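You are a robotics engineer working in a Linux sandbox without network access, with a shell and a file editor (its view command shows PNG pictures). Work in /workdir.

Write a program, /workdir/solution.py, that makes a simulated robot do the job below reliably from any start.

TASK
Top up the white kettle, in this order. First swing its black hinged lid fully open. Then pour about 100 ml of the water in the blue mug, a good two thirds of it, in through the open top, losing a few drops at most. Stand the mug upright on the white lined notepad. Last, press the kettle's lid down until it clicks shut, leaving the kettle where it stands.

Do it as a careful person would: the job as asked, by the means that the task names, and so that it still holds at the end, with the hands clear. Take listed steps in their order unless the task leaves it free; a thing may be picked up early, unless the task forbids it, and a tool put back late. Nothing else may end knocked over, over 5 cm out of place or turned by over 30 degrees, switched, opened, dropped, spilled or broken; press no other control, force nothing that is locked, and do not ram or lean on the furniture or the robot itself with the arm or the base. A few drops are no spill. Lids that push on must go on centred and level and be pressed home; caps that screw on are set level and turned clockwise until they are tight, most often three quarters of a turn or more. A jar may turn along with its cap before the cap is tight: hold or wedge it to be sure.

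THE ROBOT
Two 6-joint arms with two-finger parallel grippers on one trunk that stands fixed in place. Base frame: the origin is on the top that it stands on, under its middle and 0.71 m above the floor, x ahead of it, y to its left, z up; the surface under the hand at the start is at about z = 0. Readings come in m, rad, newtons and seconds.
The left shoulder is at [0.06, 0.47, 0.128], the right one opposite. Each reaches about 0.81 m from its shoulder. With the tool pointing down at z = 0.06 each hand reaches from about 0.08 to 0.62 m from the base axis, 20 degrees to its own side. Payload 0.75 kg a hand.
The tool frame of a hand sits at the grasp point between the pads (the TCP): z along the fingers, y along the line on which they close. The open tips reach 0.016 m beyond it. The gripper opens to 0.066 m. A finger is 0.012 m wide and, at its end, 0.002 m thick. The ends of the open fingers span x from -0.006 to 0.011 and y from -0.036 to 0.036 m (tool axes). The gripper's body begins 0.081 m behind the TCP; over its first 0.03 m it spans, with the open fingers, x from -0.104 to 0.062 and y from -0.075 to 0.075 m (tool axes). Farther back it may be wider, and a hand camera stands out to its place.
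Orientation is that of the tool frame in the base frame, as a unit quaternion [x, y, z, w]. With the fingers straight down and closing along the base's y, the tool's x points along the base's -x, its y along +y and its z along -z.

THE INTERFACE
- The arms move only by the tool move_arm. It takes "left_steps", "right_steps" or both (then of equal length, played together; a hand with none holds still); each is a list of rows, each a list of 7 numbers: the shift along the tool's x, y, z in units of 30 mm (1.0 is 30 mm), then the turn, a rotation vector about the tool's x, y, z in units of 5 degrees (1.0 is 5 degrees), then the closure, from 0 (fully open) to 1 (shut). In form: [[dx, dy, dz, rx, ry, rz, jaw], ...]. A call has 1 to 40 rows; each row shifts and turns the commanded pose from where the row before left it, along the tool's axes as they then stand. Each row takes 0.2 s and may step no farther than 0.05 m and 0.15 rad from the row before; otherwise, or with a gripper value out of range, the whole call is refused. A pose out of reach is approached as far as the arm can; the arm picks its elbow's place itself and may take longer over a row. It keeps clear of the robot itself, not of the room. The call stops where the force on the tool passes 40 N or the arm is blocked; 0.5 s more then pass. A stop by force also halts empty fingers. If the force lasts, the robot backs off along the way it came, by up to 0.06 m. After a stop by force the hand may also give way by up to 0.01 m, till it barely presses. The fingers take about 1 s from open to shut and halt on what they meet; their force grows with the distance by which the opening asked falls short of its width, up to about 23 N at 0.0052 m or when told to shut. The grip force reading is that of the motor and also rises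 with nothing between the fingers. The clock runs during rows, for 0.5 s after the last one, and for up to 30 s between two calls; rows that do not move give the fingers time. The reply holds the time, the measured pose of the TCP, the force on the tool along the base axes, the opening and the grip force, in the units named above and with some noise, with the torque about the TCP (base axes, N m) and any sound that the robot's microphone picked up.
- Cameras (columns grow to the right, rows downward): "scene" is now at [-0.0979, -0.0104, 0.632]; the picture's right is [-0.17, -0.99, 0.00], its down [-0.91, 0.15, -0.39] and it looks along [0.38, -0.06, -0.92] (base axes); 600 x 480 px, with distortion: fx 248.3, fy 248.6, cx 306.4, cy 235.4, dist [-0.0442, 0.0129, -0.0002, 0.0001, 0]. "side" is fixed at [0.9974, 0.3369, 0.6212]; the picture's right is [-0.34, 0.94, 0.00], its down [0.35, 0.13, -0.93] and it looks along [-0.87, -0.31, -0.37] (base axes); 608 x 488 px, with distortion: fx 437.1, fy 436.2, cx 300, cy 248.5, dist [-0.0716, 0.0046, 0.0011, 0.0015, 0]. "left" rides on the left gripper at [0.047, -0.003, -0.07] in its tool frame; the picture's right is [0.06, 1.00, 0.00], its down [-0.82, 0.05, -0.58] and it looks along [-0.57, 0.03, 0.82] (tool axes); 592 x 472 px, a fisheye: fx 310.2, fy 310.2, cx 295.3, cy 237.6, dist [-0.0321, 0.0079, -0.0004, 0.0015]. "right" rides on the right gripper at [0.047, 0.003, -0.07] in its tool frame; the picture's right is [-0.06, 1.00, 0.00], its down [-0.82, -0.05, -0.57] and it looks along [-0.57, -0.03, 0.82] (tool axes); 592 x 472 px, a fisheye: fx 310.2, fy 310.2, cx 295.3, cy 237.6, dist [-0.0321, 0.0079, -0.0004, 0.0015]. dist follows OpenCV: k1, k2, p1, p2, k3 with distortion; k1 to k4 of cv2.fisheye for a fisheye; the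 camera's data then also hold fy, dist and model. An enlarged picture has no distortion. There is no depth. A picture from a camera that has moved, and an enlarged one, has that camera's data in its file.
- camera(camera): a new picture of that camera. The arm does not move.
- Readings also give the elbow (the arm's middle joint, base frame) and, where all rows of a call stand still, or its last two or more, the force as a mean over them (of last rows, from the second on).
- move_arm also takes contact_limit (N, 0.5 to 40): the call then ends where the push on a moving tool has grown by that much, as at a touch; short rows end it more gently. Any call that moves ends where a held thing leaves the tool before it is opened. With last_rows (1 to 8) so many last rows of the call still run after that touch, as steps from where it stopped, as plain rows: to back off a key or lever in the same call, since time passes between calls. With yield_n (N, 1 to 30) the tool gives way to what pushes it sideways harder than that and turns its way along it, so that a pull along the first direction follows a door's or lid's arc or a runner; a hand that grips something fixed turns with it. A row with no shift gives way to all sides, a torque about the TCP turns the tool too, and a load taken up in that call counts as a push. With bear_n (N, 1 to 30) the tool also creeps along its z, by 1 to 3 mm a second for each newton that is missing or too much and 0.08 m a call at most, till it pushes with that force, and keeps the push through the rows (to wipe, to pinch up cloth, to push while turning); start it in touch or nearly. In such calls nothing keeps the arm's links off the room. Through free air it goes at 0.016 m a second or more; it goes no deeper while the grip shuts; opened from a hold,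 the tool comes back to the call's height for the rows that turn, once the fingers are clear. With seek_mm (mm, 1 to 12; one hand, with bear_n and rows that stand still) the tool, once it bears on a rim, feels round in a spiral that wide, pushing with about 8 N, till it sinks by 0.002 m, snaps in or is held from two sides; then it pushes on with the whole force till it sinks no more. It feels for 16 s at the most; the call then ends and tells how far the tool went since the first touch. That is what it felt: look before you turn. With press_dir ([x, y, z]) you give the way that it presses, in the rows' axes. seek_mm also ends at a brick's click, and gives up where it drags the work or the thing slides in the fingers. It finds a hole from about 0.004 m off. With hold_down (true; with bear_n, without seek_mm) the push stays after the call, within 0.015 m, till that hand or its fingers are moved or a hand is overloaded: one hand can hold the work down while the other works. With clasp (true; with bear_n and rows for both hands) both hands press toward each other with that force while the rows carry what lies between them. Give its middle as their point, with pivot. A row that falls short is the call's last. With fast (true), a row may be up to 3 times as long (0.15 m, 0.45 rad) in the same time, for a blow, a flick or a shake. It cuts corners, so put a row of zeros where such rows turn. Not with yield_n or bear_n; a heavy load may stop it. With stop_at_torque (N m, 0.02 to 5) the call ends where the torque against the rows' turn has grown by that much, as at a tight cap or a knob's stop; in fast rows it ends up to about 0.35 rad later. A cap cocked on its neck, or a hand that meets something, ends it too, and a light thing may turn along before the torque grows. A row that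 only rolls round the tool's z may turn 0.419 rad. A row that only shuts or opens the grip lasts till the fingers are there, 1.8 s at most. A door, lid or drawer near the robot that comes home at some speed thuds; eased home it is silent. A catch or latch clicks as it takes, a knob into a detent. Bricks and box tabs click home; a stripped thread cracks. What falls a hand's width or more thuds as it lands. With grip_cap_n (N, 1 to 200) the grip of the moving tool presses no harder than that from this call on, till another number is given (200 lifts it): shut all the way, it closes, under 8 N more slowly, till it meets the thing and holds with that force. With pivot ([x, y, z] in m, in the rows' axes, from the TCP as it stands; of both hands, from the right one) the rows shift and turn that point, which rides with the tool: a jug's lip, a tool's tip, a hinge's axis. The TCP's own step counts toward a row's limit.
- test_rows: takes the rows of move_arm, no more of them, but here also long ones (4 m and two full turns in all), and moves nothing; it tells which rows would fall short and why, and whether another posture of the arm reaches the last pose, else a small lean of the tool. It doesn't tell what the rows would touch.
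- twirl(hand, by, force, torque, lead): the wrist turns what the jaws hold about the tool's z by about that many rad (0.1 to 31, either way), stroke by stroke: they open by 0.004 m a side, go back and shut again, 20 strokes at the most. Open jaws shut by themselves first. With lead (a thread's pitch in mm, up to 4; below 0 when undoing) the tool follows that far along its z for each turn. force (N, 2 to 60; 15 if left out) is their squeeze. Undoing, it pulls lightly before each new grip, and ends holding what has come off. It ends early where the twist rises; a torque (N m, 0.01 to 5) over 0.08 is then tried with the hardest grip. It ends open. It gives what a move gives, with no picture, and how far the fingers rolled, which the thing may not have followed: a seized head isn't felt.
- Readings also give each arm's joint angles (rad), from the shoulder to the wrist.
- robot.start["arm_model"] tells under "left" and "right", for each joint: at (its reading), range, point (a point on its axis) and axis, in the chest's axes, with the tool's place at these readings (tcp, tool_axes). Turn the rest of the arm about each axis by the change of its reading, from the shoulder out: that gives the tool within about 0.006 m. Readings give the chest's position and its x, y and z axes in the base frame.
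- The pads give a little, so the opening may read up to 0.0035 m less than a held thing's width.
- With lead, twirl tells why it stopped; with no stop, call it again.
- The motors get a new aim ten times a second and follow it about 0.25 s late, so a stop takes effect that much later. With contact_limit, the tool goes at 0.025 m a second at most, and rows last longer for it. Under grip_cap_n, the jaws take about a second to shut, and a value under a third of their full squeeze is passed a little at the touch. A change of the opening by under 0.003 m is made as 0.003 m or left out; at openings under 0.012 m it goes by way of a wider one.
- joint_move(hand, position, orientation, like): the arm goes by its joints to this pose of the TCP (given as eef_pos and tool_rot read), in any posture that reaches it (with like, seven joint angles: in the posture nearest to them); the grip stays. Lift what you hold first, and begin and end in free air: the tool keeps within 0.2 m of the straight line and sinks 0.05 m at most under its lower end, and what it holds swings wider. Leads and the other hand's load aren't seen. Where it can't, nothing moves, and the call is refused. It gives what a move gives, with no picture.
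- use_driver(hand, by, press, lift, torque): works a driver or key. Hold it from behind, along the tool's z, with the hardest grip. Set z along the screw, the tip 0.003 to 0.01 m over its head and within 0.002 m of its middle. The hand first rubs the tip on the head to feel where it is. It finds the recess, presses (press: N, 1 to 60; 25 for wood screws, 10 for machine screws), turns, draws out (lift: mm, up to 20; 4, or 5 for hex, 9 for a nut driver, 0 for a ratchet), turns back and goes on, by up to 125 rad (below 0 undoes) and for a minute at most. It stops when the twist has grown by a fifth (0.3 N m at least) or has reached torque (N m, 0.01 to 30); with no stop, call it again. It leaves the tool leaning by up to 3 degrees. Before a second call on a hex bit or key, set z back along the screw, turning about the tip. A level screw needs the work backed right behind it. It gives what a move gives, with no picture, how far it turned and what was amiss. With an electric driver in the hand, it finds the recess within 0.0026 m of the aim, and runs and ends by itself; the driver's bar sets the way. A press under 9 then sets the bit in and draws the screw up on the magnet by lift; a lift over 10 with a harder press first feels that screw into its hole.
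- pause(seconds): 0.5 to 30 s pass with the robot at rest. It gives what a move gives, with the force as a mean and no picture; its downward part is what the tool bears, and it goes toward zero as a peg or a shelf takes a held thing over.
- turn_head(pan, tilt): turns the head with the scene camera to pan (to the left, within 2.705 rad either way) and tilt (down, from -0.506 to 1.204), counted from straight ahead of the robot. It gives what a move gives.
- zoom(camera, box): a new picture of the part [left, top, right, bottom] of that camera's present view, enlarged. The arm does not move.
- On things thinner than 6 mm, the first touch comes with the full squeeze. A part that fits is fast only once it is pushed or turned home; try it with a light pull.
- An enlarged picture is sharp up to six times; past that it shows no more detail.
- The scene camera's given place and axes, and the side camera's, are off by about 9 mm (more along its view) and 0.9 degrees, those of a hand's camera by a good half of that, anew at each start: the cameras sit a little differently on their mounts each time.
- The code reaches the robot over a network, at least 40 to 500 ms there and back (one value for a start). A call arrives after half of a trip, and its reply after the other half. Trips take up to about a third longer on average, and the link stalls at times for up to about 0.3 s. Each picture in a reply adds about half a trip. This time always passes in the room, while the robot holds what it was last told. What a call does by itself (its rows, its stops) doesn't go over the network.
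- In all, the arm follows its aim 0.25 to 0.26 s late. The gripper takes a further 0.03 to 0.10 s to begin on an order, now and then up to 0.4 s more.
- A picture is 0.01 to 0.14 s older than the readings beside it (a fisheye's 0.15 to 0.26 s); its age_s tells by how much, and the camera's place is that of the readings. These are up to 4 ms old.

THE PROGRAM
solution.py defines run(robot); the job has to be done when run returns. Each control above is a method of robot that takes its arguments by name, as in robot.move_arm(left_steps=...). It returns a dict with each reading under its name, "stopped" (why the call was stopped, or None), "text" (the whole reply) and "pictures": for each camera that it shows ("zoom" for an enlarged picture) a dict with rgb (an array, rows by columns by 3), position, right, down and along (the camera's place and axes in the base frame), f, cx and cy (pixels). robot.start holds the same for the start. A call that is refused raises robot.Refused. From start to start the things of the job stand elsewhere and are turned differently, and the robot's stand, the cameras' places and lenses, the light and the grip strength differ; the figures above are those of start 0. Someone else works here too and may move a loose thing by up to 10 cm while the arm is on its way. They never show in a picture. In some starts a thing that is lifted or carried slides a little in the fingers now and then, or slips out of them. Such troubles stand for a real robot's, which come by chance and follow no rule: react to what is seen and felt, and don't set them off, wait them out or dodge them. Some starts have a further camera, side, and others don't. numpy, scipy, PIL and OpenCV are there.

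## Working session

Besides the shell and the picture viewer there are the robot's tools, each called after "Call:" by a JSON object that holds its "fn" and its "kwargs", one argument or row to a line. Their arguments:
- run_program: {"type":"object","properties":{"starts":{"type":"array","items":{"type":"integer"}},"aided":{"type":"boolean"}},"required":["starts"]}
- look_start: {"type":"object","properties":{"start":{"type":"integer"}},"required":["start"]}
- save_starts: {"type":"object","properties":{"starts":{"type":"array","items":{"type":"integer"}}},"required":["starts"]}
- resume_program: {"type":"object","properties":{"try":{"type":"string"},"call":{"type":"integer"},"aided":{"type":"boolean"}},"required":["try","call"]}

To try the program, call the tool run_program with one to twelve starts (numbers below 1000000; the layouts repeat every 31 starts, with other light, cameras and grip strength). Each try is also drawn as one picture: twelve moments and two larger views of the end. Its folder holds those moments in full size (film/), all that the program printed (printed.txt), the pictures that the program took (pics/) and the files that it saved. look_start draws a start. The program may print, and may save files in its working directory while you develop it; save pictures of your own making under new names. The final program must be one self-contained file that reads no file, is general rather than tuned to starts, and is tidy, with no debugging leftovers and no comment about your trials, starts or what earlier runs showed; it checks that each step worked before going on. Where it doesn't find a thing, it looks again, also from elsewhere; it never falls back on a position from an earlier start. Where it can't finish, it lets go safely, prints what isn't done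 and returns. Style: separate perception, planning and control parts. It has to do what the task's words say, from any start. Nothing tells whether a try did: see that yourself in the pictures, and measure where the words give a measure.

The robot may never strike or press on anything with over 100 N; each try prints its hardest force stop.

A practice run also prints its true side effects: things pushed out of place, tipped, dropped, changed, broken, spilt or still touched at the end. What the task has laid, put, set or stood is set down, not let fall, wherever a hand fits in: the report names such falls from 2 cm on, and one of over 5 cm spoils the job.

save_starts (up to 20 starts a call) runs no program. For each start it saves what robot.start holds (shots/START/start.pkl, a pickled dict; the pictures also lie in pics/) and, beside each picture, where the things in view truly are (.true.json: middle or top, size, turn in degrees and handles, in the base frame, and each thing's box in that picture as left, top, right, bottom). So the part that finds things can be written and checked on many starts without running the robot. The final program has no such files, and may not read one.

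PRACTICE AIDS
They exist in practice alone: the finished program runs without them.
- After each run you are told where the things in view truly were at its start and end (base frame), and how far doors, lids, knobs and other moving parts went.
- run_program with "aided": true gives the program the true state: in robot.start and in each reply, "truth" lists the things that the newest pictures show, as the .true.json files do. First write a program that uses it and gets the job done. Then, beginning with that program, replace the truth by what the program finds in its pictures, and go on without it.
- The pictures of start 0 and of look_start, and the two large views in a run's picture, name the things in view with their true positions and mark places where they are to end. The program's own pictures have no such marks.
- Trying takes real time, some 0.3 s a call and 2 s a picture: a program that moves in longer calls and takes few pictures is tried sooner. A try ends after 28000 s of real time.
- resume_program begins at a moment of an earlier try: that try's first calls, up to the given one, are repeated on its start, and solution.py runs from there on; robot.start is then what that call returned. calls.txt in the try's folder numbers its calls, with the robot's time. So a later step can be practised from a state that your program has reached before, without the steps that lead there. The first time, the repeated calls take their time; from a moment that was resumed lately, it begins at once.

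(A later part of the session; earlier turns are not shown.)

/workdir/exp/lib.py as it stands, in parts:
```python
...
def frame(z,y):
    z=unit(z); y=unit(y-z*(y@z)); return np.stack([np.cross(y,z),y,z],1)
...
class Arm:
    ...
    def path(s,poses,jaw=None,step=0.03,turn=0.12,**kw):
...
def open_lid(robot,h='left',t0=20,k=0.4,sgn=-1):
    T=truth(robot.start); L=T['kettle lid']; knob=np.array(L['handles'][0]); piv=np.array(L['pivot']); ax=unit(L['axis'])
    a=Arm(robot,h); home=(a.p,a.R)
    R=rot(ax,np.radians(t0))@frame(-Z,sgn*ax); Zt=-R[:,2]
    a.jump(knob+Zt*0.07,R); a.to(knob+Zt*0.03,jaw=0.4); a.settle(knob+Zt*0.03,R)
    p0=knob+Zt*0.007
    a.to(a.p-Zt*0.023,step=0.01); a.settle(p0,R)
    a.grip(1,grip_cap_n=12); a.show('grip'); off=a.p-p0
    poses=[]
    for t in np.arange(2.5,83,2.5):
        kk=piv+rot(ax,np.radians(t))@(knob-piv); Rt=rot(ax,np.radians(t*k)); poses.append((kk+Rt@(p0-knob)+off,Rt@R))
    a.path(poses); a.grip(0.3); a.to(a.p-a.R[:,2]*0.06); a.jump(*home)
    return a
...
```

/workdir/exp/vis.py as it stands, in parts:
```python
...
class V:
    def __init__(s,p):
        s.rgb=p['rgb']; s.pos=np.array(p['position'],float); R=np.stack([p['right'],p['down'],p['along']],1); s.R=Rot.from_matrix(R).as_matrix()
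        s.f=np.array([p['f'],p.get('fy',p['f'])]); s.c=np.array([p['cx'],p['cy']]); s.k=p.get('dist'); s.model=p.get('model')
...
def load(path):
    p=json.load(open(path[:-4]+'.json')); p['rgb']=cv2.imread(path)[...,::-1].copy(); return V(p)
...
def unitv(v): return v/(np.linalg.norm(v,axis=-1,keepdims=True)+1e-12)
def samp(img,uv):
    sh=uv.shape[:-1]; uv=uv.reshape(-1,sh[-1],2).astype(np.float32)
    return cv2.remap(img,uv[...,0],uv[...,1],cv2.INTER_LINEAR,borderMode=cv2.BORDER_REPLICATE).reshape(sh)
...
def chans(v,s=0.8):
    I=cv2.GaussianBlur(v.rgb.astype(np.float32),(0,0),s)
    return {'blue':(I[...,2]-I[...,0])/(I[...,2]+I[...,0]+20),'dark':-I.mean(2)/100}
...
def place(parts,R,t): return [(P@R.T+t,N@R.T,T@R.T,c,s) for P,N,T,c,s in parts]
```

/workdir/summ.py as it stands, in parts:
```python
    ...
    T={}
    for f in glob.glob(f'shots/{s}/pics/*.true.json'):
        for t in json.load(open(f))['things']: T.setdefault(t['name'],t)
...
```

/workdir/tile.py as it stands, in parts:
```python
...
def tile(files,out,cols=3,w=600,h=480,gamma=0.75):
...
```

View /workdir/view/t.png

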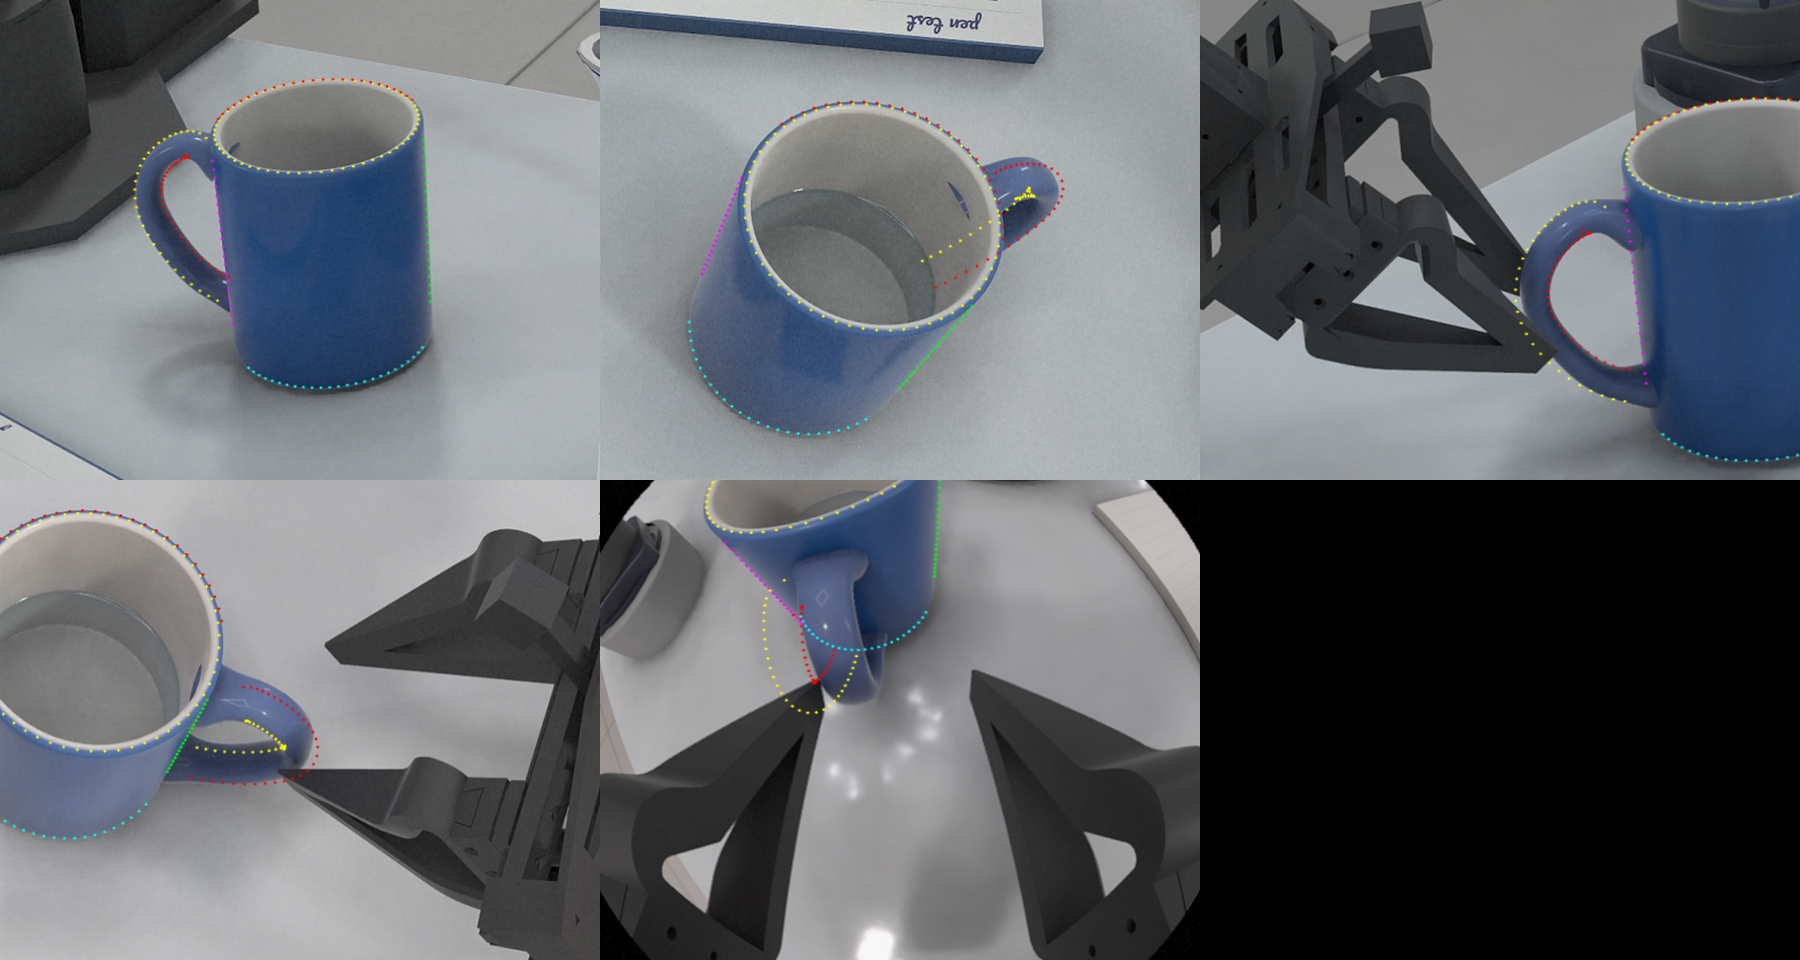

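```bash
cd /workdir; mkdir -p src; cat > src/a_geometry.py <<'E'
import cv2
import numpy as np
from scipy.spatial.transform import Rotation

# =====================================================================================
# Geometry. A pose is a 4 x 4 matrix; most helpers also take stacks of them.
# =====================================================================================

X, Y, Z = np.eye(3)
DEG = np.pi / 180


def unit(v):
    return v / (np.linalg.norm(v, axis=-1, keepdims=True) + 1e-12)


def wrap(angle):
    return (angle + np.pi) % (2 * np.pi) - np.pi


def heading(angle):
    """The level direction with this bearing."""
    angle = np.asarray(angle, float)
    return np.stack([np.cos(angle), np.sin(angle), 0 * angle], -1)


def bearing(v):
    return np.arctan2(v[..., 1], v[..., 0])


def pose(shift=(0, 0, 0), turn=(0, 0, 0)):
    """The pose with this origin and this rotation vector."""
    shift, turn = np.broadcast_arrays(np.asarray(shift, float), np.asarray(turn, float))
    out = np.zeros(shift.shape[:-1] + (4, 4))
    rot = Rotation.from_rotvec(turn.reshape(-1, 3).copy()).as_matrix()
    out[..., :3, :3] = rot.reshape(shift.shape + (3,))
    out[..., :3, 3] = shift
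    out[..., 3, 3] = 1
    return out


def spin(axis, angle, about=(0, 0, 0)):
    """The turn by an angle about an axis through a point."""
    about = np.asarray(about, float)
    return pose(about, np.asarray(angle, float)[..., None] * axis) @ pose(-about)


def inverse(t):
    out = np.zeros_like(t)
    out[..., :3, :3] = np.swapaxes(t[..., :3, :3], -1, -2)
    out[..., :3, 3] = -np.einsum("...ji,...j->...i", t[..., :3, :3], t[..., :3, 3])
    out[..., 3, 3] = 1
    return out


def carry(t, points):
    """Points (n x 3, or a single one) of a frame, as seen from outside it."""
    points = np.asarray(points, float)
    if points.ndim == 1:
        return t[..., :3, :3] @ points + t[..., :3, 3]
    return points @ np.swapaxes(t[..., :3, :3], -1, -2) + t[..., None, :3, 3]


def turn_of(t):
    return Rotation.from_matrix(t[:3, :3]).as_rotvec()


def nudged(t, step):
    """The pose shifted by step[:3] and turned by step[3:] about its origin, in outer axes."""
    step = np.asarray(step, float)
    return pose(t[:3, 3] + step[..., :3], step[..., 3:]) @ pose(-t[:3, 3]) @ t


def difference(a, b):
    """The step that nudges pose a to pose b."""
    return np.r_[b[:3, 3] - a[:3, 3], turn_of(b @ inverse(a))]


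def distance(a, b):
    """How far apart two poses are: (metres, radians)."""
    step = difference(a, b)
    return np.linalg.norm(step[:3]), np.linalg.norm(step[3:])


def tilt_of(t):
    return np.arccos(np.clip(t[..., 2, 2], -1, 1))


def standing(t, height=0.0):
    """The upright pose at this height with the same place and bearing."""
    return pose([t[0, 3], t[1, 3], height], Z * np.arctan2(t[1, 0] - t[0, 1], t[0, 0] + t[1, 1]))


E
cat > src/c_camera.py <<'E'
# =====================================================================================
# Perception: cameras, and fitting the outline of a known shape to a picture
# =====================================================================================

BLUE, DARK = 0, 1  # the picture channels in which edges are sought


class View:
    """A picture together with its camera."""

    def __init__(self, picture):
        self.rgb = picture["rgb"]
        self.size = np.array(self.rgb.shape[1::-1])
        axes = np.stack([picture["right"], picture["down"], picture["along"]], 1)
        self.pose = pose(picture["position"], Rotation.from_matrix(axes).as_rotvec())
        self.focal = np.array([picture["f"], picture.get("fy", picture["f"])])
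        self.centre = np.array([picture["cx"], picture["cy"]])
        self.dist = picture.get("dist")
        self.fisheye = picture.get("model") == "fisheye"
        self.hidden = np.zeros(self.rgb.shape[:2], np.float32)
        smooth = cv2.GaussianBlur(self.rgb.astype(np.float32), (0, 0), 0.8)
        red, blue = smooth[..., 0], smooth[..., 2]
        grey = smooth.mean(2)
        self.channels = [
            (blue - red) / (blue + red + 20) / 0.12,
            -np.log(grey + 0.15 * np.percentile(grey, 85) + 1).astype(np.float32) / 0.25,
        ]

    @property
    def eye(self):
        return self.pose[:3, 3]

    def project(self, points):
        local = (np.asarray(points, float) - self.eye) @ self.pose[:3, :3]
        k = self.dist
        if self.fisheye:
            r = np.hypot(local[..., 0], local[..., 1]) + 1e-9
            a = np.arctan2(r, local[..., 2])
            gain = a * np.polyval([k[3], k[2], k[1], k[0], 1], a * a) / r
            return local[..., :2] * gain[..., None] * self.focal + self.centre
        flat = local[..., :2] / np.maximum(local[..., 2:], 1e-3)
        if k is not None:
            x, y = flat[..., 0], flat[..., 1]
            r2 = np.minimum(x * x + y * y, 4.0)
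            gain = np.polyval([k[4], k[1], k[0], 1], r2)
            flat = np.stack([x * gain + 2 * k[2] * x * y + k[3] * (r2 + 2 * x * x),
                             y * gain + 2 * k[3] * x * y + k[2] * (r2 + 2 * y * y)], -1)
        return flat * self.focal + self.centre

    def shows(self, pixels, margin=3):
        inside = ((pixels > margin) & (pixels < self.size - 1 - margin)).all(-1)
        return inside & (sample(self.hidden, pixels) < 0.5)

    def values(self, channel, pixels):
        """Channel values at pixels; the last axis but one runs along the channel numbers."""
        out = np.zeros(pixels.shape[:-1], np.float32)
        for number, image in enumerate(self.channels):
            mine = channel == number
            if mine.any():
                out[..., mine] = sample(image, pixels[..., mine, :])
        return out


def sample(image, pixels):
    grid = np.clip(pixels, -1e4, 1e4).astype(np.float32).reshape(-1, pixels.shape[-2], 2)
    out = cv2.remap(image, grid[..., 0], grid[..., 1], cv2.INTER_LINEAR, borderMode=cv2.BORDER_REPLICATE)
    return out.reshape(pixels.shape[:-1])


class Edges:
    """Points on the edges that a thing shows to an eye, in the thing's own frame.

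    Each has a tangent and a normal that points to the side where its channel is lower."""

    def __init__(self, eye):
        self.eye = eye
        self.point = self.tangent = self.normal = np.zeros((0, 3))
        self.channel = np.zeros(0, int)

    def add(self, channel, centre, tangent, side, radius=0.0, keep=None):
        """Adds the silhouette, on the given side, of a tube along the centre points."""
        tangent = unit(np.broadcast_to(tangent, centre.shape))
        sight = self.eye - centre
        sight = sight - tangent * (sight * tangent).sum(1, keepdims=True)
        normal = np.cross(tangent, unit(sight))
        normal *= np.where((normal * side).sum(1, keepdims=True) < 0, -1, 1)
        radius = np.reshape(radius, (-1, 1))
        lean = np.minimum(radius / np.linalg.norm(sight, axis=1, keepdims=True), 0.99)
        point = centre + radius * (normal * np.sqrt(1 - lean**2) + unit(sight) * lean)
        seen = np.ones(len(point), bool) if keep is None else keep(point)
        self.point = np.r_[self.point, point[seen]]
        self.tangent = np.r_[self.tangent, tangent[seen]]
        self.normal = np.r_[self.normal, normal[seen]]
        self.channel = np.r_[self.channel, np.full(seen.sum(), channel)]

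    def add_arc(self, channel, radius, height, bearings, side=(1, 0), tube=0.0, at=(0, 0, 0), keep=None):
        """Adds part of a level ring; side is (outward, upward)."""
        out = heading(bearings)
        self.add(channel, at + out * radius + Z * height, np.cross(Z, out), side[0] * out + side[1] * Z, tube, keep)

    def misses(self, points, radius, low, high):
        """Whether the lines of sight through the points miss an upright cylinder on the z axis."""
        sight = points - self.eye
        with np.errstate(divide="ignore", invalid="ignore"):
            ends = np.sort((np.array([low, high]) - self.eye[2]) / sight[:, 2:], 1)
        nearest = -(sight[:, :2] @ self.eye[:2]) / ((sight[:, :2] ** 2).sum(1) + 1e-12)
        along = np.clip(nearest, ends[:, 0], ends[:, 1])
        return np.linalg.norm(self.eye[:2] + along[:, None] * sight[:, :2], axis=1) > radius


def edges_for(view, shape, where):
    return shape(carry(inverse(where), view.eye))


def contrast(view, edges, poses, reach):
    """How well the picture agrees with the edges at each of the poses, from -1 to 1."""
    inner = view.project(carry(poses, edges.point - reach * edges.normal))
    outer = view.project(carry(poses, edges.point + reach * edges.normal))
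    step = np.tanh(view.values(edges.channel, inner) - view.values(edges.channel, outer))
    return (step * (view.shows(inner) & view.shows(outer))).mean(-1)


def search(view, shape, guess, spread, reaches=(0.008, 0.004, 0.002, 0.001), count=1500):
    """Random search round a guess for the pose at which a shape's outline stands out most."""
    rng = np.random.default_rng(0)
    spread = np.asarray(spread, float)
    steps = rng.normal(size=(3 * count, 6)) * spread
    for reach in np.repeat(reaches, 2):
        edges = edges_for(view, shape, nudged(guess, steps[0]))
        doubt = ((steps / (spread + 1e-9)) ** 2).sum(1)
        score = contrast(view, edges, nudged(guess, steps), reach) - 0.003 * doubt
        elite = steps[np.argsort(-score)[:30]]
        pairs = rng.integers(0, len(elite), (3, count))
        jitter = rng.normal(size=(count, 6)) * np.minimum(spread, reach * np.repeat([0.4, 8], 3))
        steps = np.r_[elite, elite[pairs[0] // 2] + 0.5 * (elite[pairs[1]] - elite[pairs[2]]) + jitter]
    return nudged(guess, steps[0])


def locate_edges(view, edges, where, span):
    """Looks across each edge point. Returns pixels, unit normals, offsets found and their validity."""
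    pixel = view.project(carry(where, edges.point))
    along = unit(view.project(carry(where, edges.point + 1e-4 * edges.tangent)) - pixel)
    across = along[:, ::-1] * [1, -1]
    outward = view.project(carry(where, edges.point + 1e-4 * edges.normal)) - pixel
    across *= np.where((across * outward).sum(1, keepdims=True) < 0, -1, 1)
    offsets = np.arange(-span - 1, span + 1.01, 0.5)
    profile = view.values(edges.channel, pixel + offsets[:, None, None] * across)
    drop, offsets = profile[:-4] - profile[4:], offsets[2:-2]
    best = np.argmax(drop * (1 - 0.6 * (offsets[:, None] / span) ** 2), 0).clip(1, len(offsets) - 2)
    before, peak, after = (drop[best + k, np.arange(len(best))] for k in (-1, 0, 1))
    found = offsets[best] + np.clip(0.25 * (before - after) / np.minimum(before - 2 * peak + after, -1e-6), -0.5, 0.5)
    return pixel, across, found, (peak > 0.15) & view.shows(pixel + found[:, None] * across)


class Fit:
    """A fitted pose, with the share and number of visible edge points that lie on true edges."""

    def __init__(self, where, share, count):
        self.pose, self.share, self.count = where, share, count

    def good(self, share=0.6, count=40):
        return self.share >= share and self.count >= count


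def refine(view, shape, start, spread, guess=None, spans=(10, 7, 5, 3, 3)):
    """Pulls a shape's outline onto the picture's edges; spread is the doubt about the guess."""
    where, guess = start, start if guess is None else guess
    spread = np.maximum(spread, 1e-6)
    for span in spans:
        edges = edges_for(view, shape, where)
        pixel, across, found, valid = locate_edges(view, edges, where, span)
        moved = view.project(carry(nudged(where, np.eye(6) * 1e-5), edges.point))
        slope = ((moved - pixel) * across).sum(-1).T / 1e-5
        step, off = np.zeros(6), difference(guess, where)
        for scale in np.array([1.0, 0.5, 0.3, 0.2, 0.2]) * span:
            weight = 0.3 * valid / (1 + ((found - slope @ step) / scale) ** 2) ** 2
            normal = (slope.T * weight) @ slope + np.diag(spread**-2.0)
            step = np.linalg.solve(normal, (slope.T * weight) @ found - off / spread**2)
        where = nudged(where, step)
    hits = (valid & (np.abs(found - slope @ step) < 1.5)).sum()
    return Fit(where, hits / max(view.shows(pixel).sum(), 1), hits)


def fit_shape(view, shape, guess, spread):
    spread = np.asarray(spread, float)
    return refine(view, shape, search(view, shape, guess, spread), spread, guess)


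E
cat > exp/shapes0.py <<'E'
HANDLE=np.array([(0.043,0.0785),(0.050,0.081),(0.057,0.080),(0.064,0.075),(0.069,0.067),(0.071,0.058),(0.070,0.049),(0.066,0.040),(0.060,0.032),(0.052,0.025),(0.044,0.021)])
def mug_edges(eye):
    e=Edges(eye); near=bearing(eye); rho=np.hypot(*eye[:2])
    if eye[2]>0.097: e.add_arc(BLUE,0.0374,0.0949,np.linspace(0,2*np.pi,60,endpoint=False),side=(-1,0))
    else: e.add_arc(BLUE,0.037,0.093,near+np.linspace(-1,1,25),side=(0,1),tube=0.002)
    if rho>0.045:
        z=np.linspace(0.012,0.088,16); side=heading(near+np.pi/2)
        for s in (1,-1): e.add(BLUE,z[:,None]*Z,Z,s*side,0.0369+0.023*z)
        half=np.arccos(0.037/rho)*0.8
        e.add_arc(BLUE,0.034,0.006,near+np.linspace(-half,half,20),side=(1,-1),tube=0.003)
    c=np.insert(HANDLE,1,0,1); t=np.gradient(c,axis=0); n=np.cross(unit(t),Y)
    across=unit(np.cross(t,eye-c)); r=np.hypot(0.0072*across[:,1],0.0048*(across*n).sum(1))
    for s in (1,-1): e.add(BLUE,c,t,s*across,r,keep=lambda p:e.misses(p,0.041,0,0.095))
    return e
E
cat > dev.py <<'E'
import json,pickle,glob,os,sys,time
def pic(path):
    p=json.load(open(path[:-4]+'.json')); p['rgb']=cv2.imread(path)[...,::-1].copy(); return p
def draw(v,items,scale=1,gamma=0.7,text=None):
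    im=(255*(v.rgb[...,::-1]/255.)**gamma).astype(np.uint8); im=cv2.resize(im,None,fx=scale,fy=scale,interpolation=cv2.INTER_CUBIC)
    for i,P in enumerate(items):
        if isinstance(P,tuple): P=carry(P[1],edges_for(v,*P).point)
        uv=v.project(P) if np.shape(P)[-1]==3 else P
        for u in (np.reshape(uv,(-1,2))+0.5)*scale-0.5:
            if np.all(np.abs(u)<5000): cv2.circle(im,(int(u[0]*16),int(u[1]*16)),18,[(0,255,255),(0,0,255),(0,255,0),(255,0,255),(255,255,0)][i%5],-1,cv2.LINE_AA,4)
    if text: cv2.putText(im,text,(5,22),0,0.7,(0,255,0),2)
    return im
def grid(ims,cols=3,w=600,out='view/t.png',aspect=0.8):
    h=int(w*aspect); o=[]
    for im in ims:
        s=min(w/im.shape[1],h/im.shape[0]); im=cv2.resize(im,None,fx=s,fy=s,interpolation=cv2.INTER_AREA); c=np.zeros((h,w,3),np.uint8); c[:im.shape[0],:im.shape[1]]=im[:h,:w]; o.append(c)
    while len(o)%cols: o.append(0*o[0])
    cv2.imwrite(out,np.vstack([np.hstack(o[i:i+cols]) for i in range(0,len(o),cols)]))
def mug_truth(t):
    a=np.radians(t['yaw']); c=np.array(t['centre'])-0.019*heading(a); return pose([c[0],c[1],0],Z*a)
def kettle_truth(T):
    L=T['kettle lid']; a=np.arctan2(*(np.array(T['kettle']['handles'][0])-L['handles'][0])[1::-1]); 
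    c=(np.array(L['centre'])+np.array(L['pivot'])-0.0585*heading(a)+np.array(T['kettle']['centre'])-0.028*heading(a))/3
    return pose([c[0],c[1],0],Z*a)
def pad_truth(t): return pose([t['centre'][0],t['centre'][1],0],Z*np.radians(t['yaw']))
def shot_truth(s):
    T={}
    for f in glob.glob(f'shots/{s}/pics/*.true.json'):
        for t in json.load(open(f))['things']: T.setdefault(t['name'],t)
    return T
def fmt(d): return np.round(np.r_[d[:3]*1000,np.degrees(d[3:])],1)
np.set_printoptions(suppress=True,linewidth=200)
E
cat > exp/g2.py <<'E'
for f in ('src/a_geometry.py','src/c_camera.py','exp/shapes0.py','dev.py'): exec(open(f).read())
M=mug_truth(shot_truth(18)['mug']); ims=[]
for f in sorted(glob.glob('runs/008_start18/pics/*_right.png'))[1:4]+['runs/008_start18/pics/033_zoom.png']:
    v=View(pic(f)); t=time.time(); F=fit_shape(v,mug_edges,M,[0.012]*3+[0.06]*3); print(f,fmt(difference(M,F.pose)),F.share,F.count,time.time()-t)
    ims.append(draw(v,[(mug_edges,F.pose),(mug_edges,M)]))
grid(ims,4,480)
E
python3 exp/g2.py
```

```text
runs/008_start18/pics/025_right.png [-9.7 11.6 10.7  0.5 -4.1  0.4] 0.8170731707317073 67 0.42093396186828613
runs/008_start18/pics/031_right.png [-11.7   7.9   6.6  -0.3  -3.9   4.8] 0.7857142857142857 66 0.42681217193603516
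runs/008_start18/pics/035_right.png [-11.1   6.6   7.2   0.1  -4.    0. ] 0.75 63 0.4435601234436035
runs/008_start18/pics/033_zoom.png [-20.3  -0.5  26.6   0.1   0.4   0.3] 0.7578947368421053 72 0.39704370498657227
```

View /workdir/view/t.png

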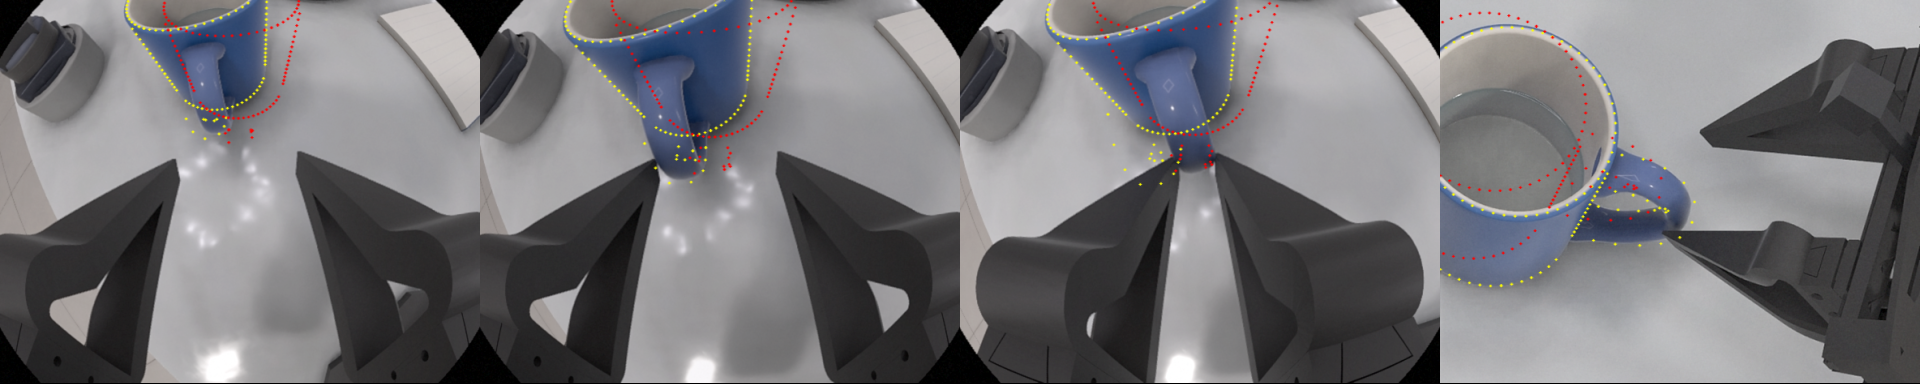

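```bash
cd /workdir; cat > exp/g3.py <<'E'
exec(open('exp/vis.py').read())
import os
def toolview(r,h):
    v=V(r['pictures'][h]); R=Rot.from_quat(r[h+'_tool_rot']).as_matrix(); p=np.array(r[h+'_eef_pos']); v.pos=R.T@(v.pos-p); v.R=R.T@v.R; v.gap=r[h+'_finger_gap']; return v
views=[];grp=[];keys={}
def add(r,h,s):
    views.append(toolview(r,h)); grp.append(keys.setdefault((s,h),len(keys)))
for s in [0,1,2,4,5,6,7,9,10,11,12,13,14,15,16,18]:
    st=pickle.load(open(f'shots/{s}/start.pkl','rb'))
    for h in('left','right'): add(st,h,s)
for r in pickle.load(open('runs/004_start0/log.pkl','rb')):
    if 'left' in r['pictures'] and r['left_finger_gap']<0.06: add(r,'left',0)
for tag,r in pickle.load(open('runs/008_start18/log.pkl','rb')):
    if tag=='right': add(r,'right',18)
print(len(views),[v.gap for v in views[-8:]],views[0].pos,views[1].pos,views[2].pos)
def fingers(g,gap):
    A,A2,B,B2,A1=g.reshape(5,3); out=[]
    for s in(1,-1):
        m=np.array([1,s,1.]); o=np.array([0,s*gap/2,0])
        for (a,b,n,N) in((A,A2,14,[1,0,1.]),(B,B2,16,[0,-1,0.]),(A1,B,4,[0,-1,0.])):
            t=np.linspace(0.1,0.95,n)[:,None]; P=(a+(b-a)*t)*m+o
            if gap<0.01 and n!=14: P=P+[0,0,-5]
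            out.append((P,np.tile(np.array(N)*m,(n,1)),np.tile((b-a)*m/np.linalg.norm(b-a),(n,1)),'dark',1))
    return out
g0=np.array([[0.011,0.002,0.016],[0.018,0.014,-0.015],[-0.001,0,0.016],[-0.017,0.004,-0.03],[0.011,0,0.016]]).ravel()
def model(x,i):
    p=x[15+6*grp[i]:21+6*grp[i]]; R=Rot.from_rotvec(p[3:]).as_matrix(); c=views[i].pos
    return place(fingers(x[:15],views[i].gap),R,c-R@c+p[:3])
if __name__=='__main__':
    x0=np.r_[g0,np.zeros(6*len(keys))]
    sel=[0,1,2,3,32,34]
    ims=[draw(views[i],[m[0] for m in model(x0,i)])[100:400] for i in sel]
    cv2.imwrite('view/t.png',np.vstack([np.hstack([cv2.resize(k,(592,300)) for k in ims[j:j+3]]) for j in (0,3)]))
E
python3 exp/g3.py
```

```text
Traceback (most recent call last):
  File "/workdir/exp/g3.py", line 12, in <module>
    if 'left' in r['pictures'] and r['left_finger_gap']<0.06: add(r,'left',0)
                                   ~^^^^^^^^^^^^^^^^^^^
KeyError: 'left_finger_gap'
```

View /workdir/view/t.png

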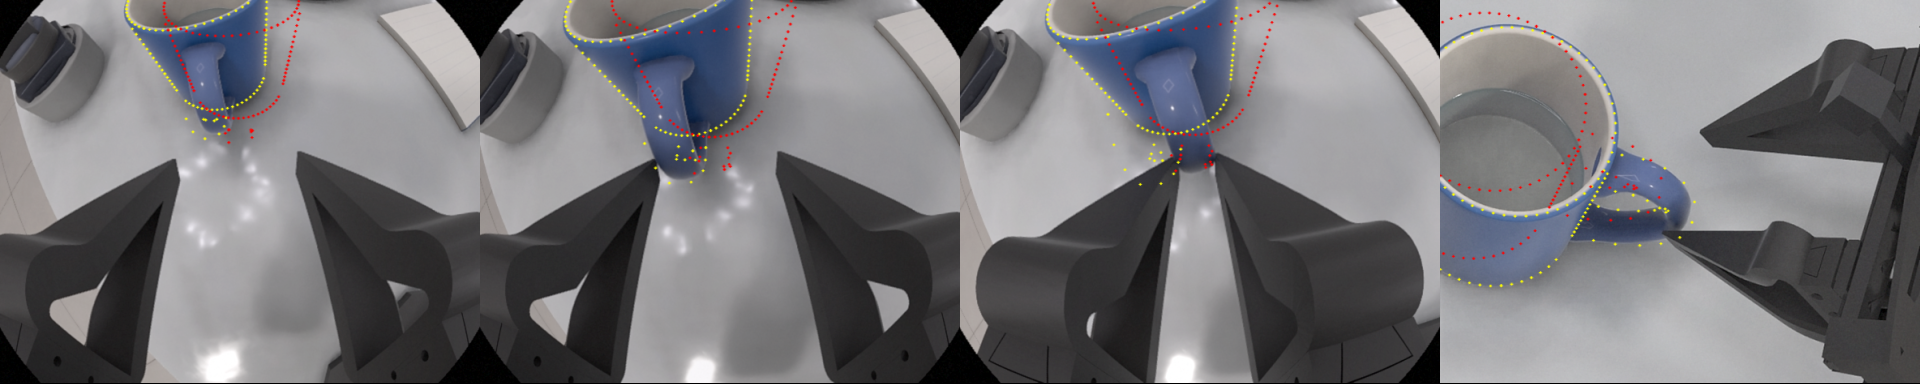

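```bash
cd /workdir; python3 - <<'E'
s=open('exp/g3.py').read()
a=s.index("for r in pickle.load(open('runs/004"); b=s.index("print(len(views)")
s=s[:a]+'''def add2(r,h,s,gap):
    v=V(r['pictures'][h]); ref=views[grp.index(keys[(s,h)])]; v.pos,v.R,v.gap=ref.pos,ref.R,gap; views.append(v); grp.append(keys[(s,h)])
for r in pickle.load(open('runs/004_start0/log.pkl','rb')):
    gap=r.get('left_finger_gap',None) if 'left_finger_gap' in r else gap
    if 'left' in r['pictures'] and gap<0.06: add2(r,'left',0,gap)
for tag,r in pickle.load(open('runs/008_start18/log.pkl','rb')):
    gap=r.get('right_finger_gap',gap)
    if tag=='right': add2(r,'right',18,gap)
'''+s[b:]
open('exp/g3.py','w').write(s)
E
python3 exp/g3.py
```

```text
38 [0.066, 0.066, 0.0, 0.033, 0.0459, 0.0459, 0.0139, 0.0139] [ 0.0476545  -0.00226137 -0.06912564] [ 0.04721602  0.00275349 -0.07012351] [ 0.04791985 -0.00240458 -0.06901374]
```

View /workdir/view/t.png

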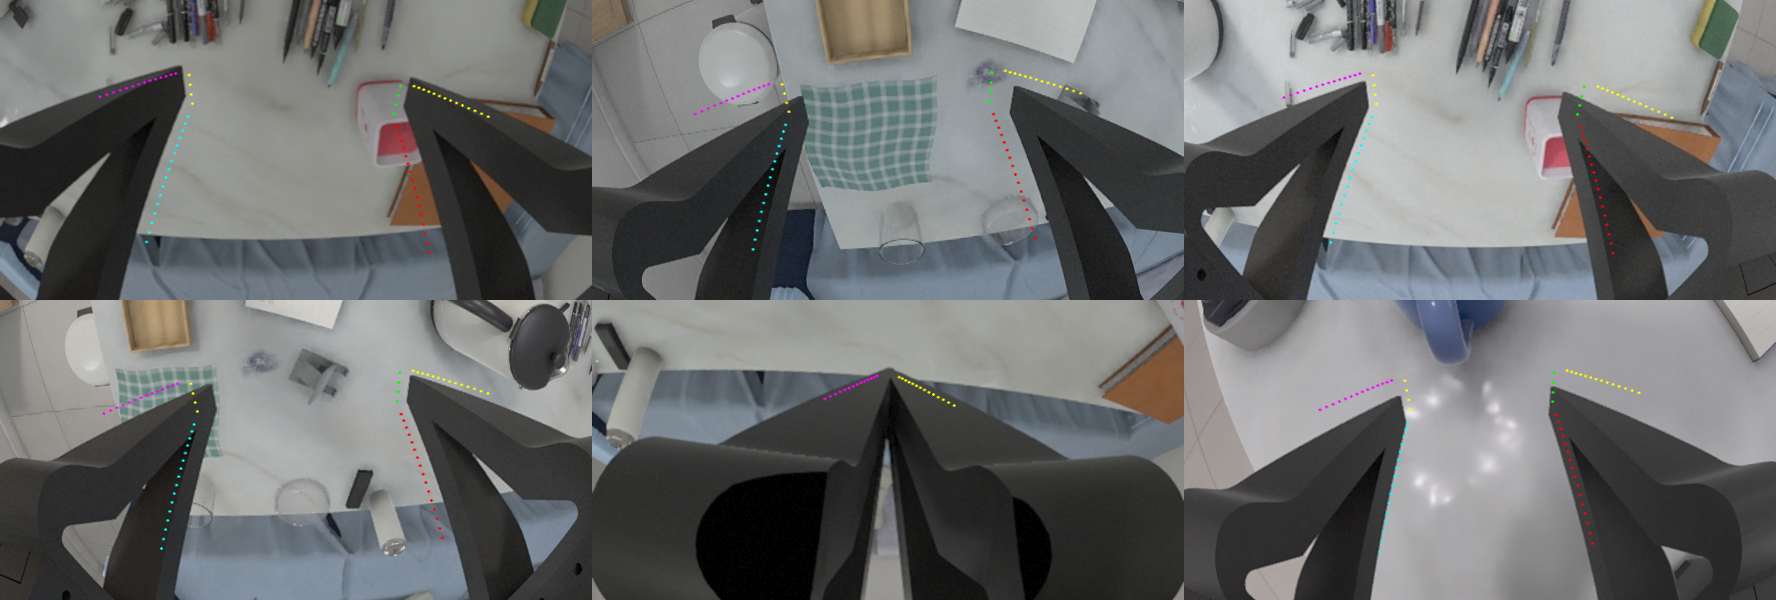

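```bash
cd /workdir; cat > exp/g4.py <<'E'
src=open('exp/g3.py').read().split("if __name__")[0]; exec(src)
from scipy.sparse import lil_matrix
G=len(keys); x0=np.r_[g0,np.zeros(6*G)]; sig=np.r_[[0.003]*15,([0.003]*3+[0.006]*3)*G]; sig[[2,8,14]]=0.0003; sig[[5,11]]=1e-4; sig[[7,13]]=0.0005
x=x0.copy(); CH=[chans(v) for v in views]
for c,v in zip(CH,views): c['dark']=-np.log(cv2.GaussianBlur(v.rgb.astype(np.float32),(0,0),0.8).mean(2)+20)
for rg in (30,25,15,8,5,3,3):
    obs=[]
    for i,v in enumerate(views):
        m=model(x,i); P,N,T=[np.concatenate([k[j] for k in m]) for j in range(3)]
        u=v.project(P); t=unitv(v.project(P+T*1e-4)-u); n=np.c_[t[:,1],-t[:,0]]; n*=np.sign(((v.project(P+N*1e-4)-u)*n).sum(1))[:,None]
        s=np.arange(-rg,rg+.01,0.5); U=u[:,None]+s[None,:,None]*n[:,None]; ch=CH[i]['dark']
        g=samp(ch,U-n[:,None])-samp(ch,U+n[:,None]); k=np.clip(np.argmax(g*(1-0.5*(s/rg)**2),1),1,len(s)-2); j=np.arange(len(P))
        a,b,c=g[j,k-1],g[j,k],g[j,k+1]; off=s[k]+np.clip(0.25*(a-c)/np.minimum(a-2*b+c,-1e-6),-.5,.5)
        obs.append((u+n*off[:,None],n,(b>0.1)&(P[:,2]>-1)))
    def res(x):
        return np.r_[np.concatenate([((v.project(np.concatenate([k[0] for k in model(x,i)]))-o[0])*o[1]).sum(1)*o[2] for i,(v,o) in enumerate(zip(views,obs))]),(x-x0)/sig*0.5]
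    n=len(obs[0][2]); S=np.zeros((n*len(views)+len(x),len(x))); S[:n*len(views),:15]=1; S[n*len(views):]=np.eye(len(x))
    for i in range(len(views)): S[n*i:n*i+n,15+6*grp[i]:21+6*grp[i]]=1
    x=least_squares(res,x,jac_sparsity=S,loss='cauchy',f_scale=max(1,rg/4),x_scale=sig,max_nfev=20).x
    r=res(x)[:-len(x)]; print(rg,np.median(np.abs(r[r!=0])))
print(np.round(x[:15].reshape(5,3),4)); E=x[15:].reshape(-1,6)*[1e3,1e3,1e3,57,57,57]; print(E.mean(0).round(2),E.std(0).round(2))
sel=[0,1,2,3,33,36]
ims=[draw(views[i],[m[0] for m in model(x,i)])[100:400] for i in sel]
cv2.imwrite('view/t.png',np.vstack([np.hstack([cv2.resize(k,(592,300)) for k in ims[j:j+3]]) for j in (0,3)]))
E
time python3 exp/g4.py
```

```text
38 [0.066, 0.066, 0.0, 0.033, 0.0459, 0.0459, 0.0139, 0.0139] [ 0.0476545  -0.00226137 -0.06912564] [ 0.04721602  0.00275349 -0.07012351] [ 0.04791985 -0.00240458 -0.06901374]
30 1.7772891569755875
25 1.2961089920331161
15 0.8560944075764458
8 0.6078449870010973
5 0.4482112714539308
3 0.37462082700698124
3 0.34563483999903183
[[ 0.0101  0.0013  0.016 ]
 [ 0.0166  0.0138 -0.015 ]
 [ 0.0003  0.0002  0.0159]
 [-0.0161  0.0046 -0.03  ]
 [ 0.0111  0.0001  0.016 ]]
[-0.11  0.09 -0.33  0.01 -0.   -0.02] [3.5  2.47 2.97 0.04 0.06 0.05]
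real	0m25.054s
user	0m24.897s
sys	0m0.230s
```

View /workdir/view/t.png

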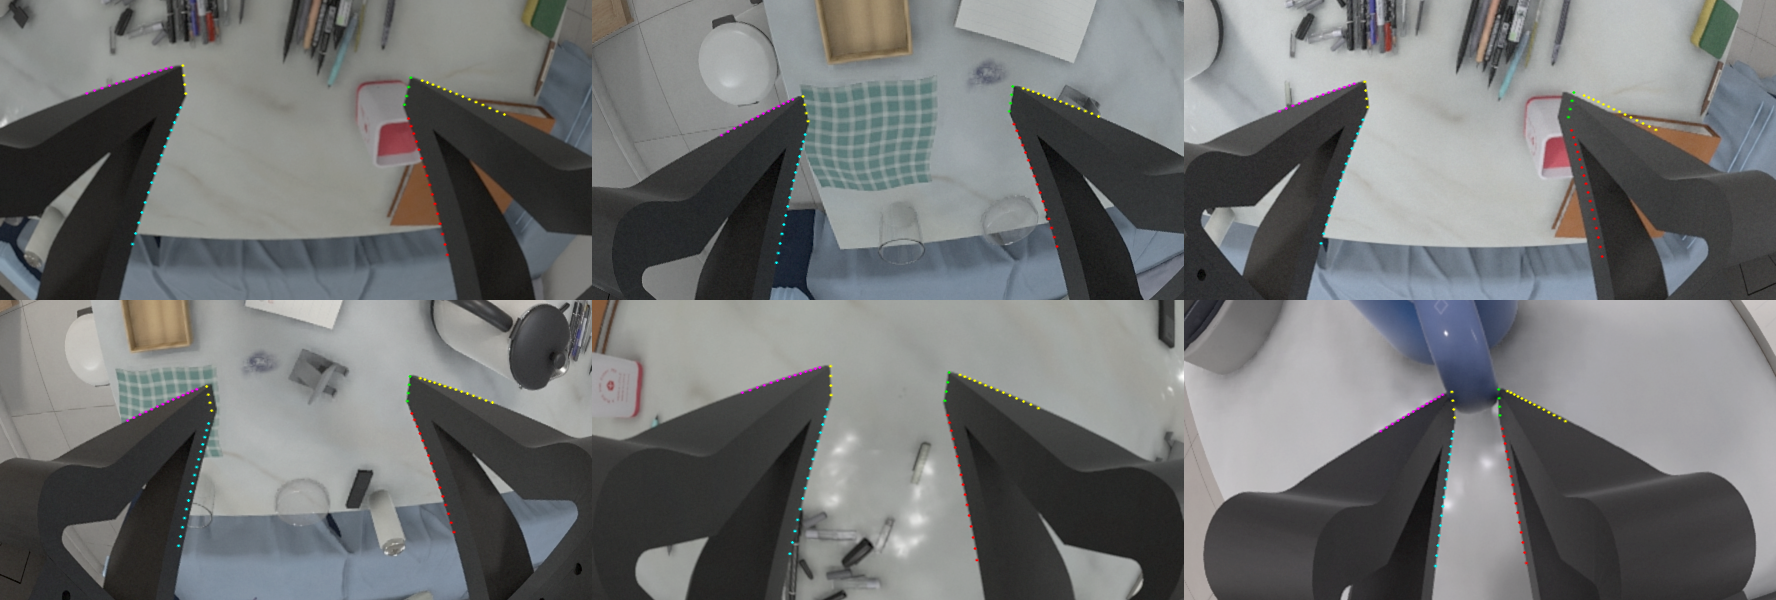

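```bash
cd /workdir; cat > exp/g5.py <<'E'
for f in ('src/a_geometry.py','src/c_camera.py','dev.py'): exec(open(f).read())
from scipy.optimize import least_squares
def tool(r,h): return pose(r[h+'_eef_pos'],Rotation.from_quat(r[h+'_tool_rot']).as_rotvec())
views=[];grp=[];keys={};gaps=[]
for s in sorted(map(int,os.listdir('shots'))):
    st=pickle.load(open(f'shots/{s}/start.pkl','rb'))
    for h in('left','right'):
        v=View(st['pictures'][h]); v.pose=inverse(tool(st,h))@v.pose; views.append(v); grp.append(keys.setdefault((s,h),len(keys))); gaps.append(0.066)
for h in (0,1): print(np.round(np.mean([v.pose for v in views[h::2]],0),4),np.std([v.eye for v in views[h::2]],0))
def add2(r,h,s,gap):
    v=View(r['pictures'][h]); v.pose=views[keys[(s,h)]].pose; views.append(v); grp.append(keys[(s,h)]); gaps.append(gap)
gap=0
for r in pickle.load(open('runs/004_start0/log.pkl','rb')):
    gap=r.get('left_finger_gap',gap)
    if 'left' in r['pictures'] and 0.01<gap<0.06: add2(r,'left',0,gap)
for tag,r in pickle.load(open('runs/008_start18/log.pkl','rb')):
    gap=r.get('right_finger_gap',gap)
    if tag=='right': add2(r,'right',18,gap)
g=np.array([[0.0105,0.0015,0.016],[0.0166,0.0138,-0.015],[0.0003,0.0002,0.016],[-0.0161,0.0046,-0.03],[0.011,0,0.016]])
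def shape(g,gap):
    def f(eye):
        e=Edges(eye);A,A2,B,B2,A1=g
        for s in(1,-1):
            m=np.array([1,s,1.])
            for a,b,n,N in((A,A2,14,X+Z),(B,B2,16,-Y),(A1,B,4,-Y)):
                e.add(DARK,(a+(b-a)*np.linspace(0.1,0.95,n)[:,None]+Y*gap/2)*m,(b-a)*m,N*m)
        return e
    return f
sp=np.array([0.004]*3+[0.006]*3)
P=[fit_shape(views[i],shape(g,0.066),np.eye(4),sp).pose for i in range(len(keys))]
g0=g.copy()
for it in range(4):
    obs=[]
    for i,v in enumerate(views):
        e=edges_for(v,shape(g,gaps[i]),P[grp[i]]); px,ac,fo,va=locate_edges(v,e,P[grp[i]],5 if it<2 else 3); obs.append((px+ac*fo[:,None],ac,va))
    def r_i(i,g,Pi): v=views[i]; return ((v.project(carry(Pi,edges_for(v,shape(g,gaps[i]),Pi).point))-obs[i][0])*obs[i][1]).sum(1)*obs[i][2]
    n=15+6*len(keys); A=np.zeros((n,n)); b=np.zeros(n); rs=[]
    for i in range(len(views)):
        k=grp[i]; r=r_i(i,g,P[k]); J=np.zeros((len(r),n)); rs.append(r[r!=0])
        for j in range(15): J[:,j]=(r_i(i,g+1e-5*np.eye(15)[j].reshape(5,3),P[k])-r)/1e-5
        for j in range(6): J[:,15+6*k+j]=(r_i(i,g,nudged(P[k],1e-5*np.eye(6)[j]))-r)/1e-5
        w=1/(1+r**2)**2; A+=(J.T*w)@J; b-=(J.T*w)@r
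    sg=np.r_[[0.002,0.001,0.0002, 0.002,0.002,1e-5, 0.002,0.0003,0.0002, 0.002,0.002,1e-5, 0.002,0.0003,0.0002],np.tile(sp*0.8,len(keys))]
    off=np.r_[(g-g0).ravel(),np.concatenate([difference(np.eye(4),p) for p in P])]
    d=np.linalg.solve(A+np.diag(sg**-2),b-off/sg**2); g=g+d[:15].reshape(5,3); P=[nudged(p,d[15+6*k:21+6*k]) for k,p in enumerate(P)]
    print(np.median(np.abs(np.concatenate(rs))))
print(np.round(g,4)); E=np.array([fmt(difference(np.eye(4),p)) for p in P]); print(E[0::2].mean(0),E[1::2].mean(0),E.std(0))
F=[fit_shape(views[i],shape(g,gaps[i]),np.eye(4),sp) for i in range(len(views))]
print(np.round([f.share for f in F],2)); print([fmt(difference(P[grp[i]],F[i].pose))[:3] for i in range(62,len(views))])
w=np.argsort([f.share for f in F])[:4]
grid([draw(views[i],[(shape(g,gaps[i]),F[i].pose)])[100:400] for i in w],4,480,aspect=0.52)
E
time python3 exp/g5.py
```

```text
[[ 0.0599 -0.8167 -0.574   0.0475]
 [ 0.9982  0.049   0.0344 -0.0028]
 [-0.     -0.575   0.8181 -0.0689]
 [ 0.      0.      0.      1.    ]] [0.00067647 0.00048757 0.00050163]
[[-0.0601 -0.8166 -0.5741  0.0473]
 [ 0.9982 -0.0493 -0.0343  0.0028]
 [-0.0004 -0.5751  0.8181 -0.07  ]
 [ 0.      0.      0.      1.    ]] [0.00034079 0.00030351 0.00012687]
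0.23834414034908258
0.14209808409073804
0.13012816011827183
0.12755870818994894
[[ 0.0095  0.002   0.016 ]
 [ 0.0157  0.0154 -0.015 ]
 [-0.0002  0.      0.016 ]
 [-0.0171  0.0047 -0.03  ]
 [ 0.011   0.      0.016 ]]
[-0.41290323 -0.43548387  1.20322581  0.1483871  -0.02258065  0.00967742] [ 0.12258065  0.52903226 -0.88387097 -0.00322581  0.01935484 -0.05806452] [4.28924677 3.11332815 5.17616933 0.199329   0.10997351 0.2460563 ]
[0.97 0.75 0.97 0.99 0.99 1.   0.99 0.97 1.   0.9  0.97 0.88 0.99 0.94 0.99 0.99 0.93 1.   0.97 0.93 0.99 0.93 1.   0.97 1.   1.   0.99 1.   1.   1.   1.   1.   1.   0.88 1.   1.   0.99 0.96 0.97
 1.   0.97 1.   1.   0.96 1.   1.   0.99 1.   1.   1.   0.97 0.99 1.   0.9  1.   0.93 0.99 0.9  0.99 0.88 0.96 1.   0.93 1.   0.99 0.94 0.94]
[array([-0.1,  0. ,  0.3]), array([ 0.1, -0. , -0.1]), array([ 0.1, -0. , -0.2]), array([ 0.1,  0.1, -0.3]), array([-0.3,  0. ,  0.7])]
real	0m34.583s
user	0m38.125s
sys	0m2.433s
```

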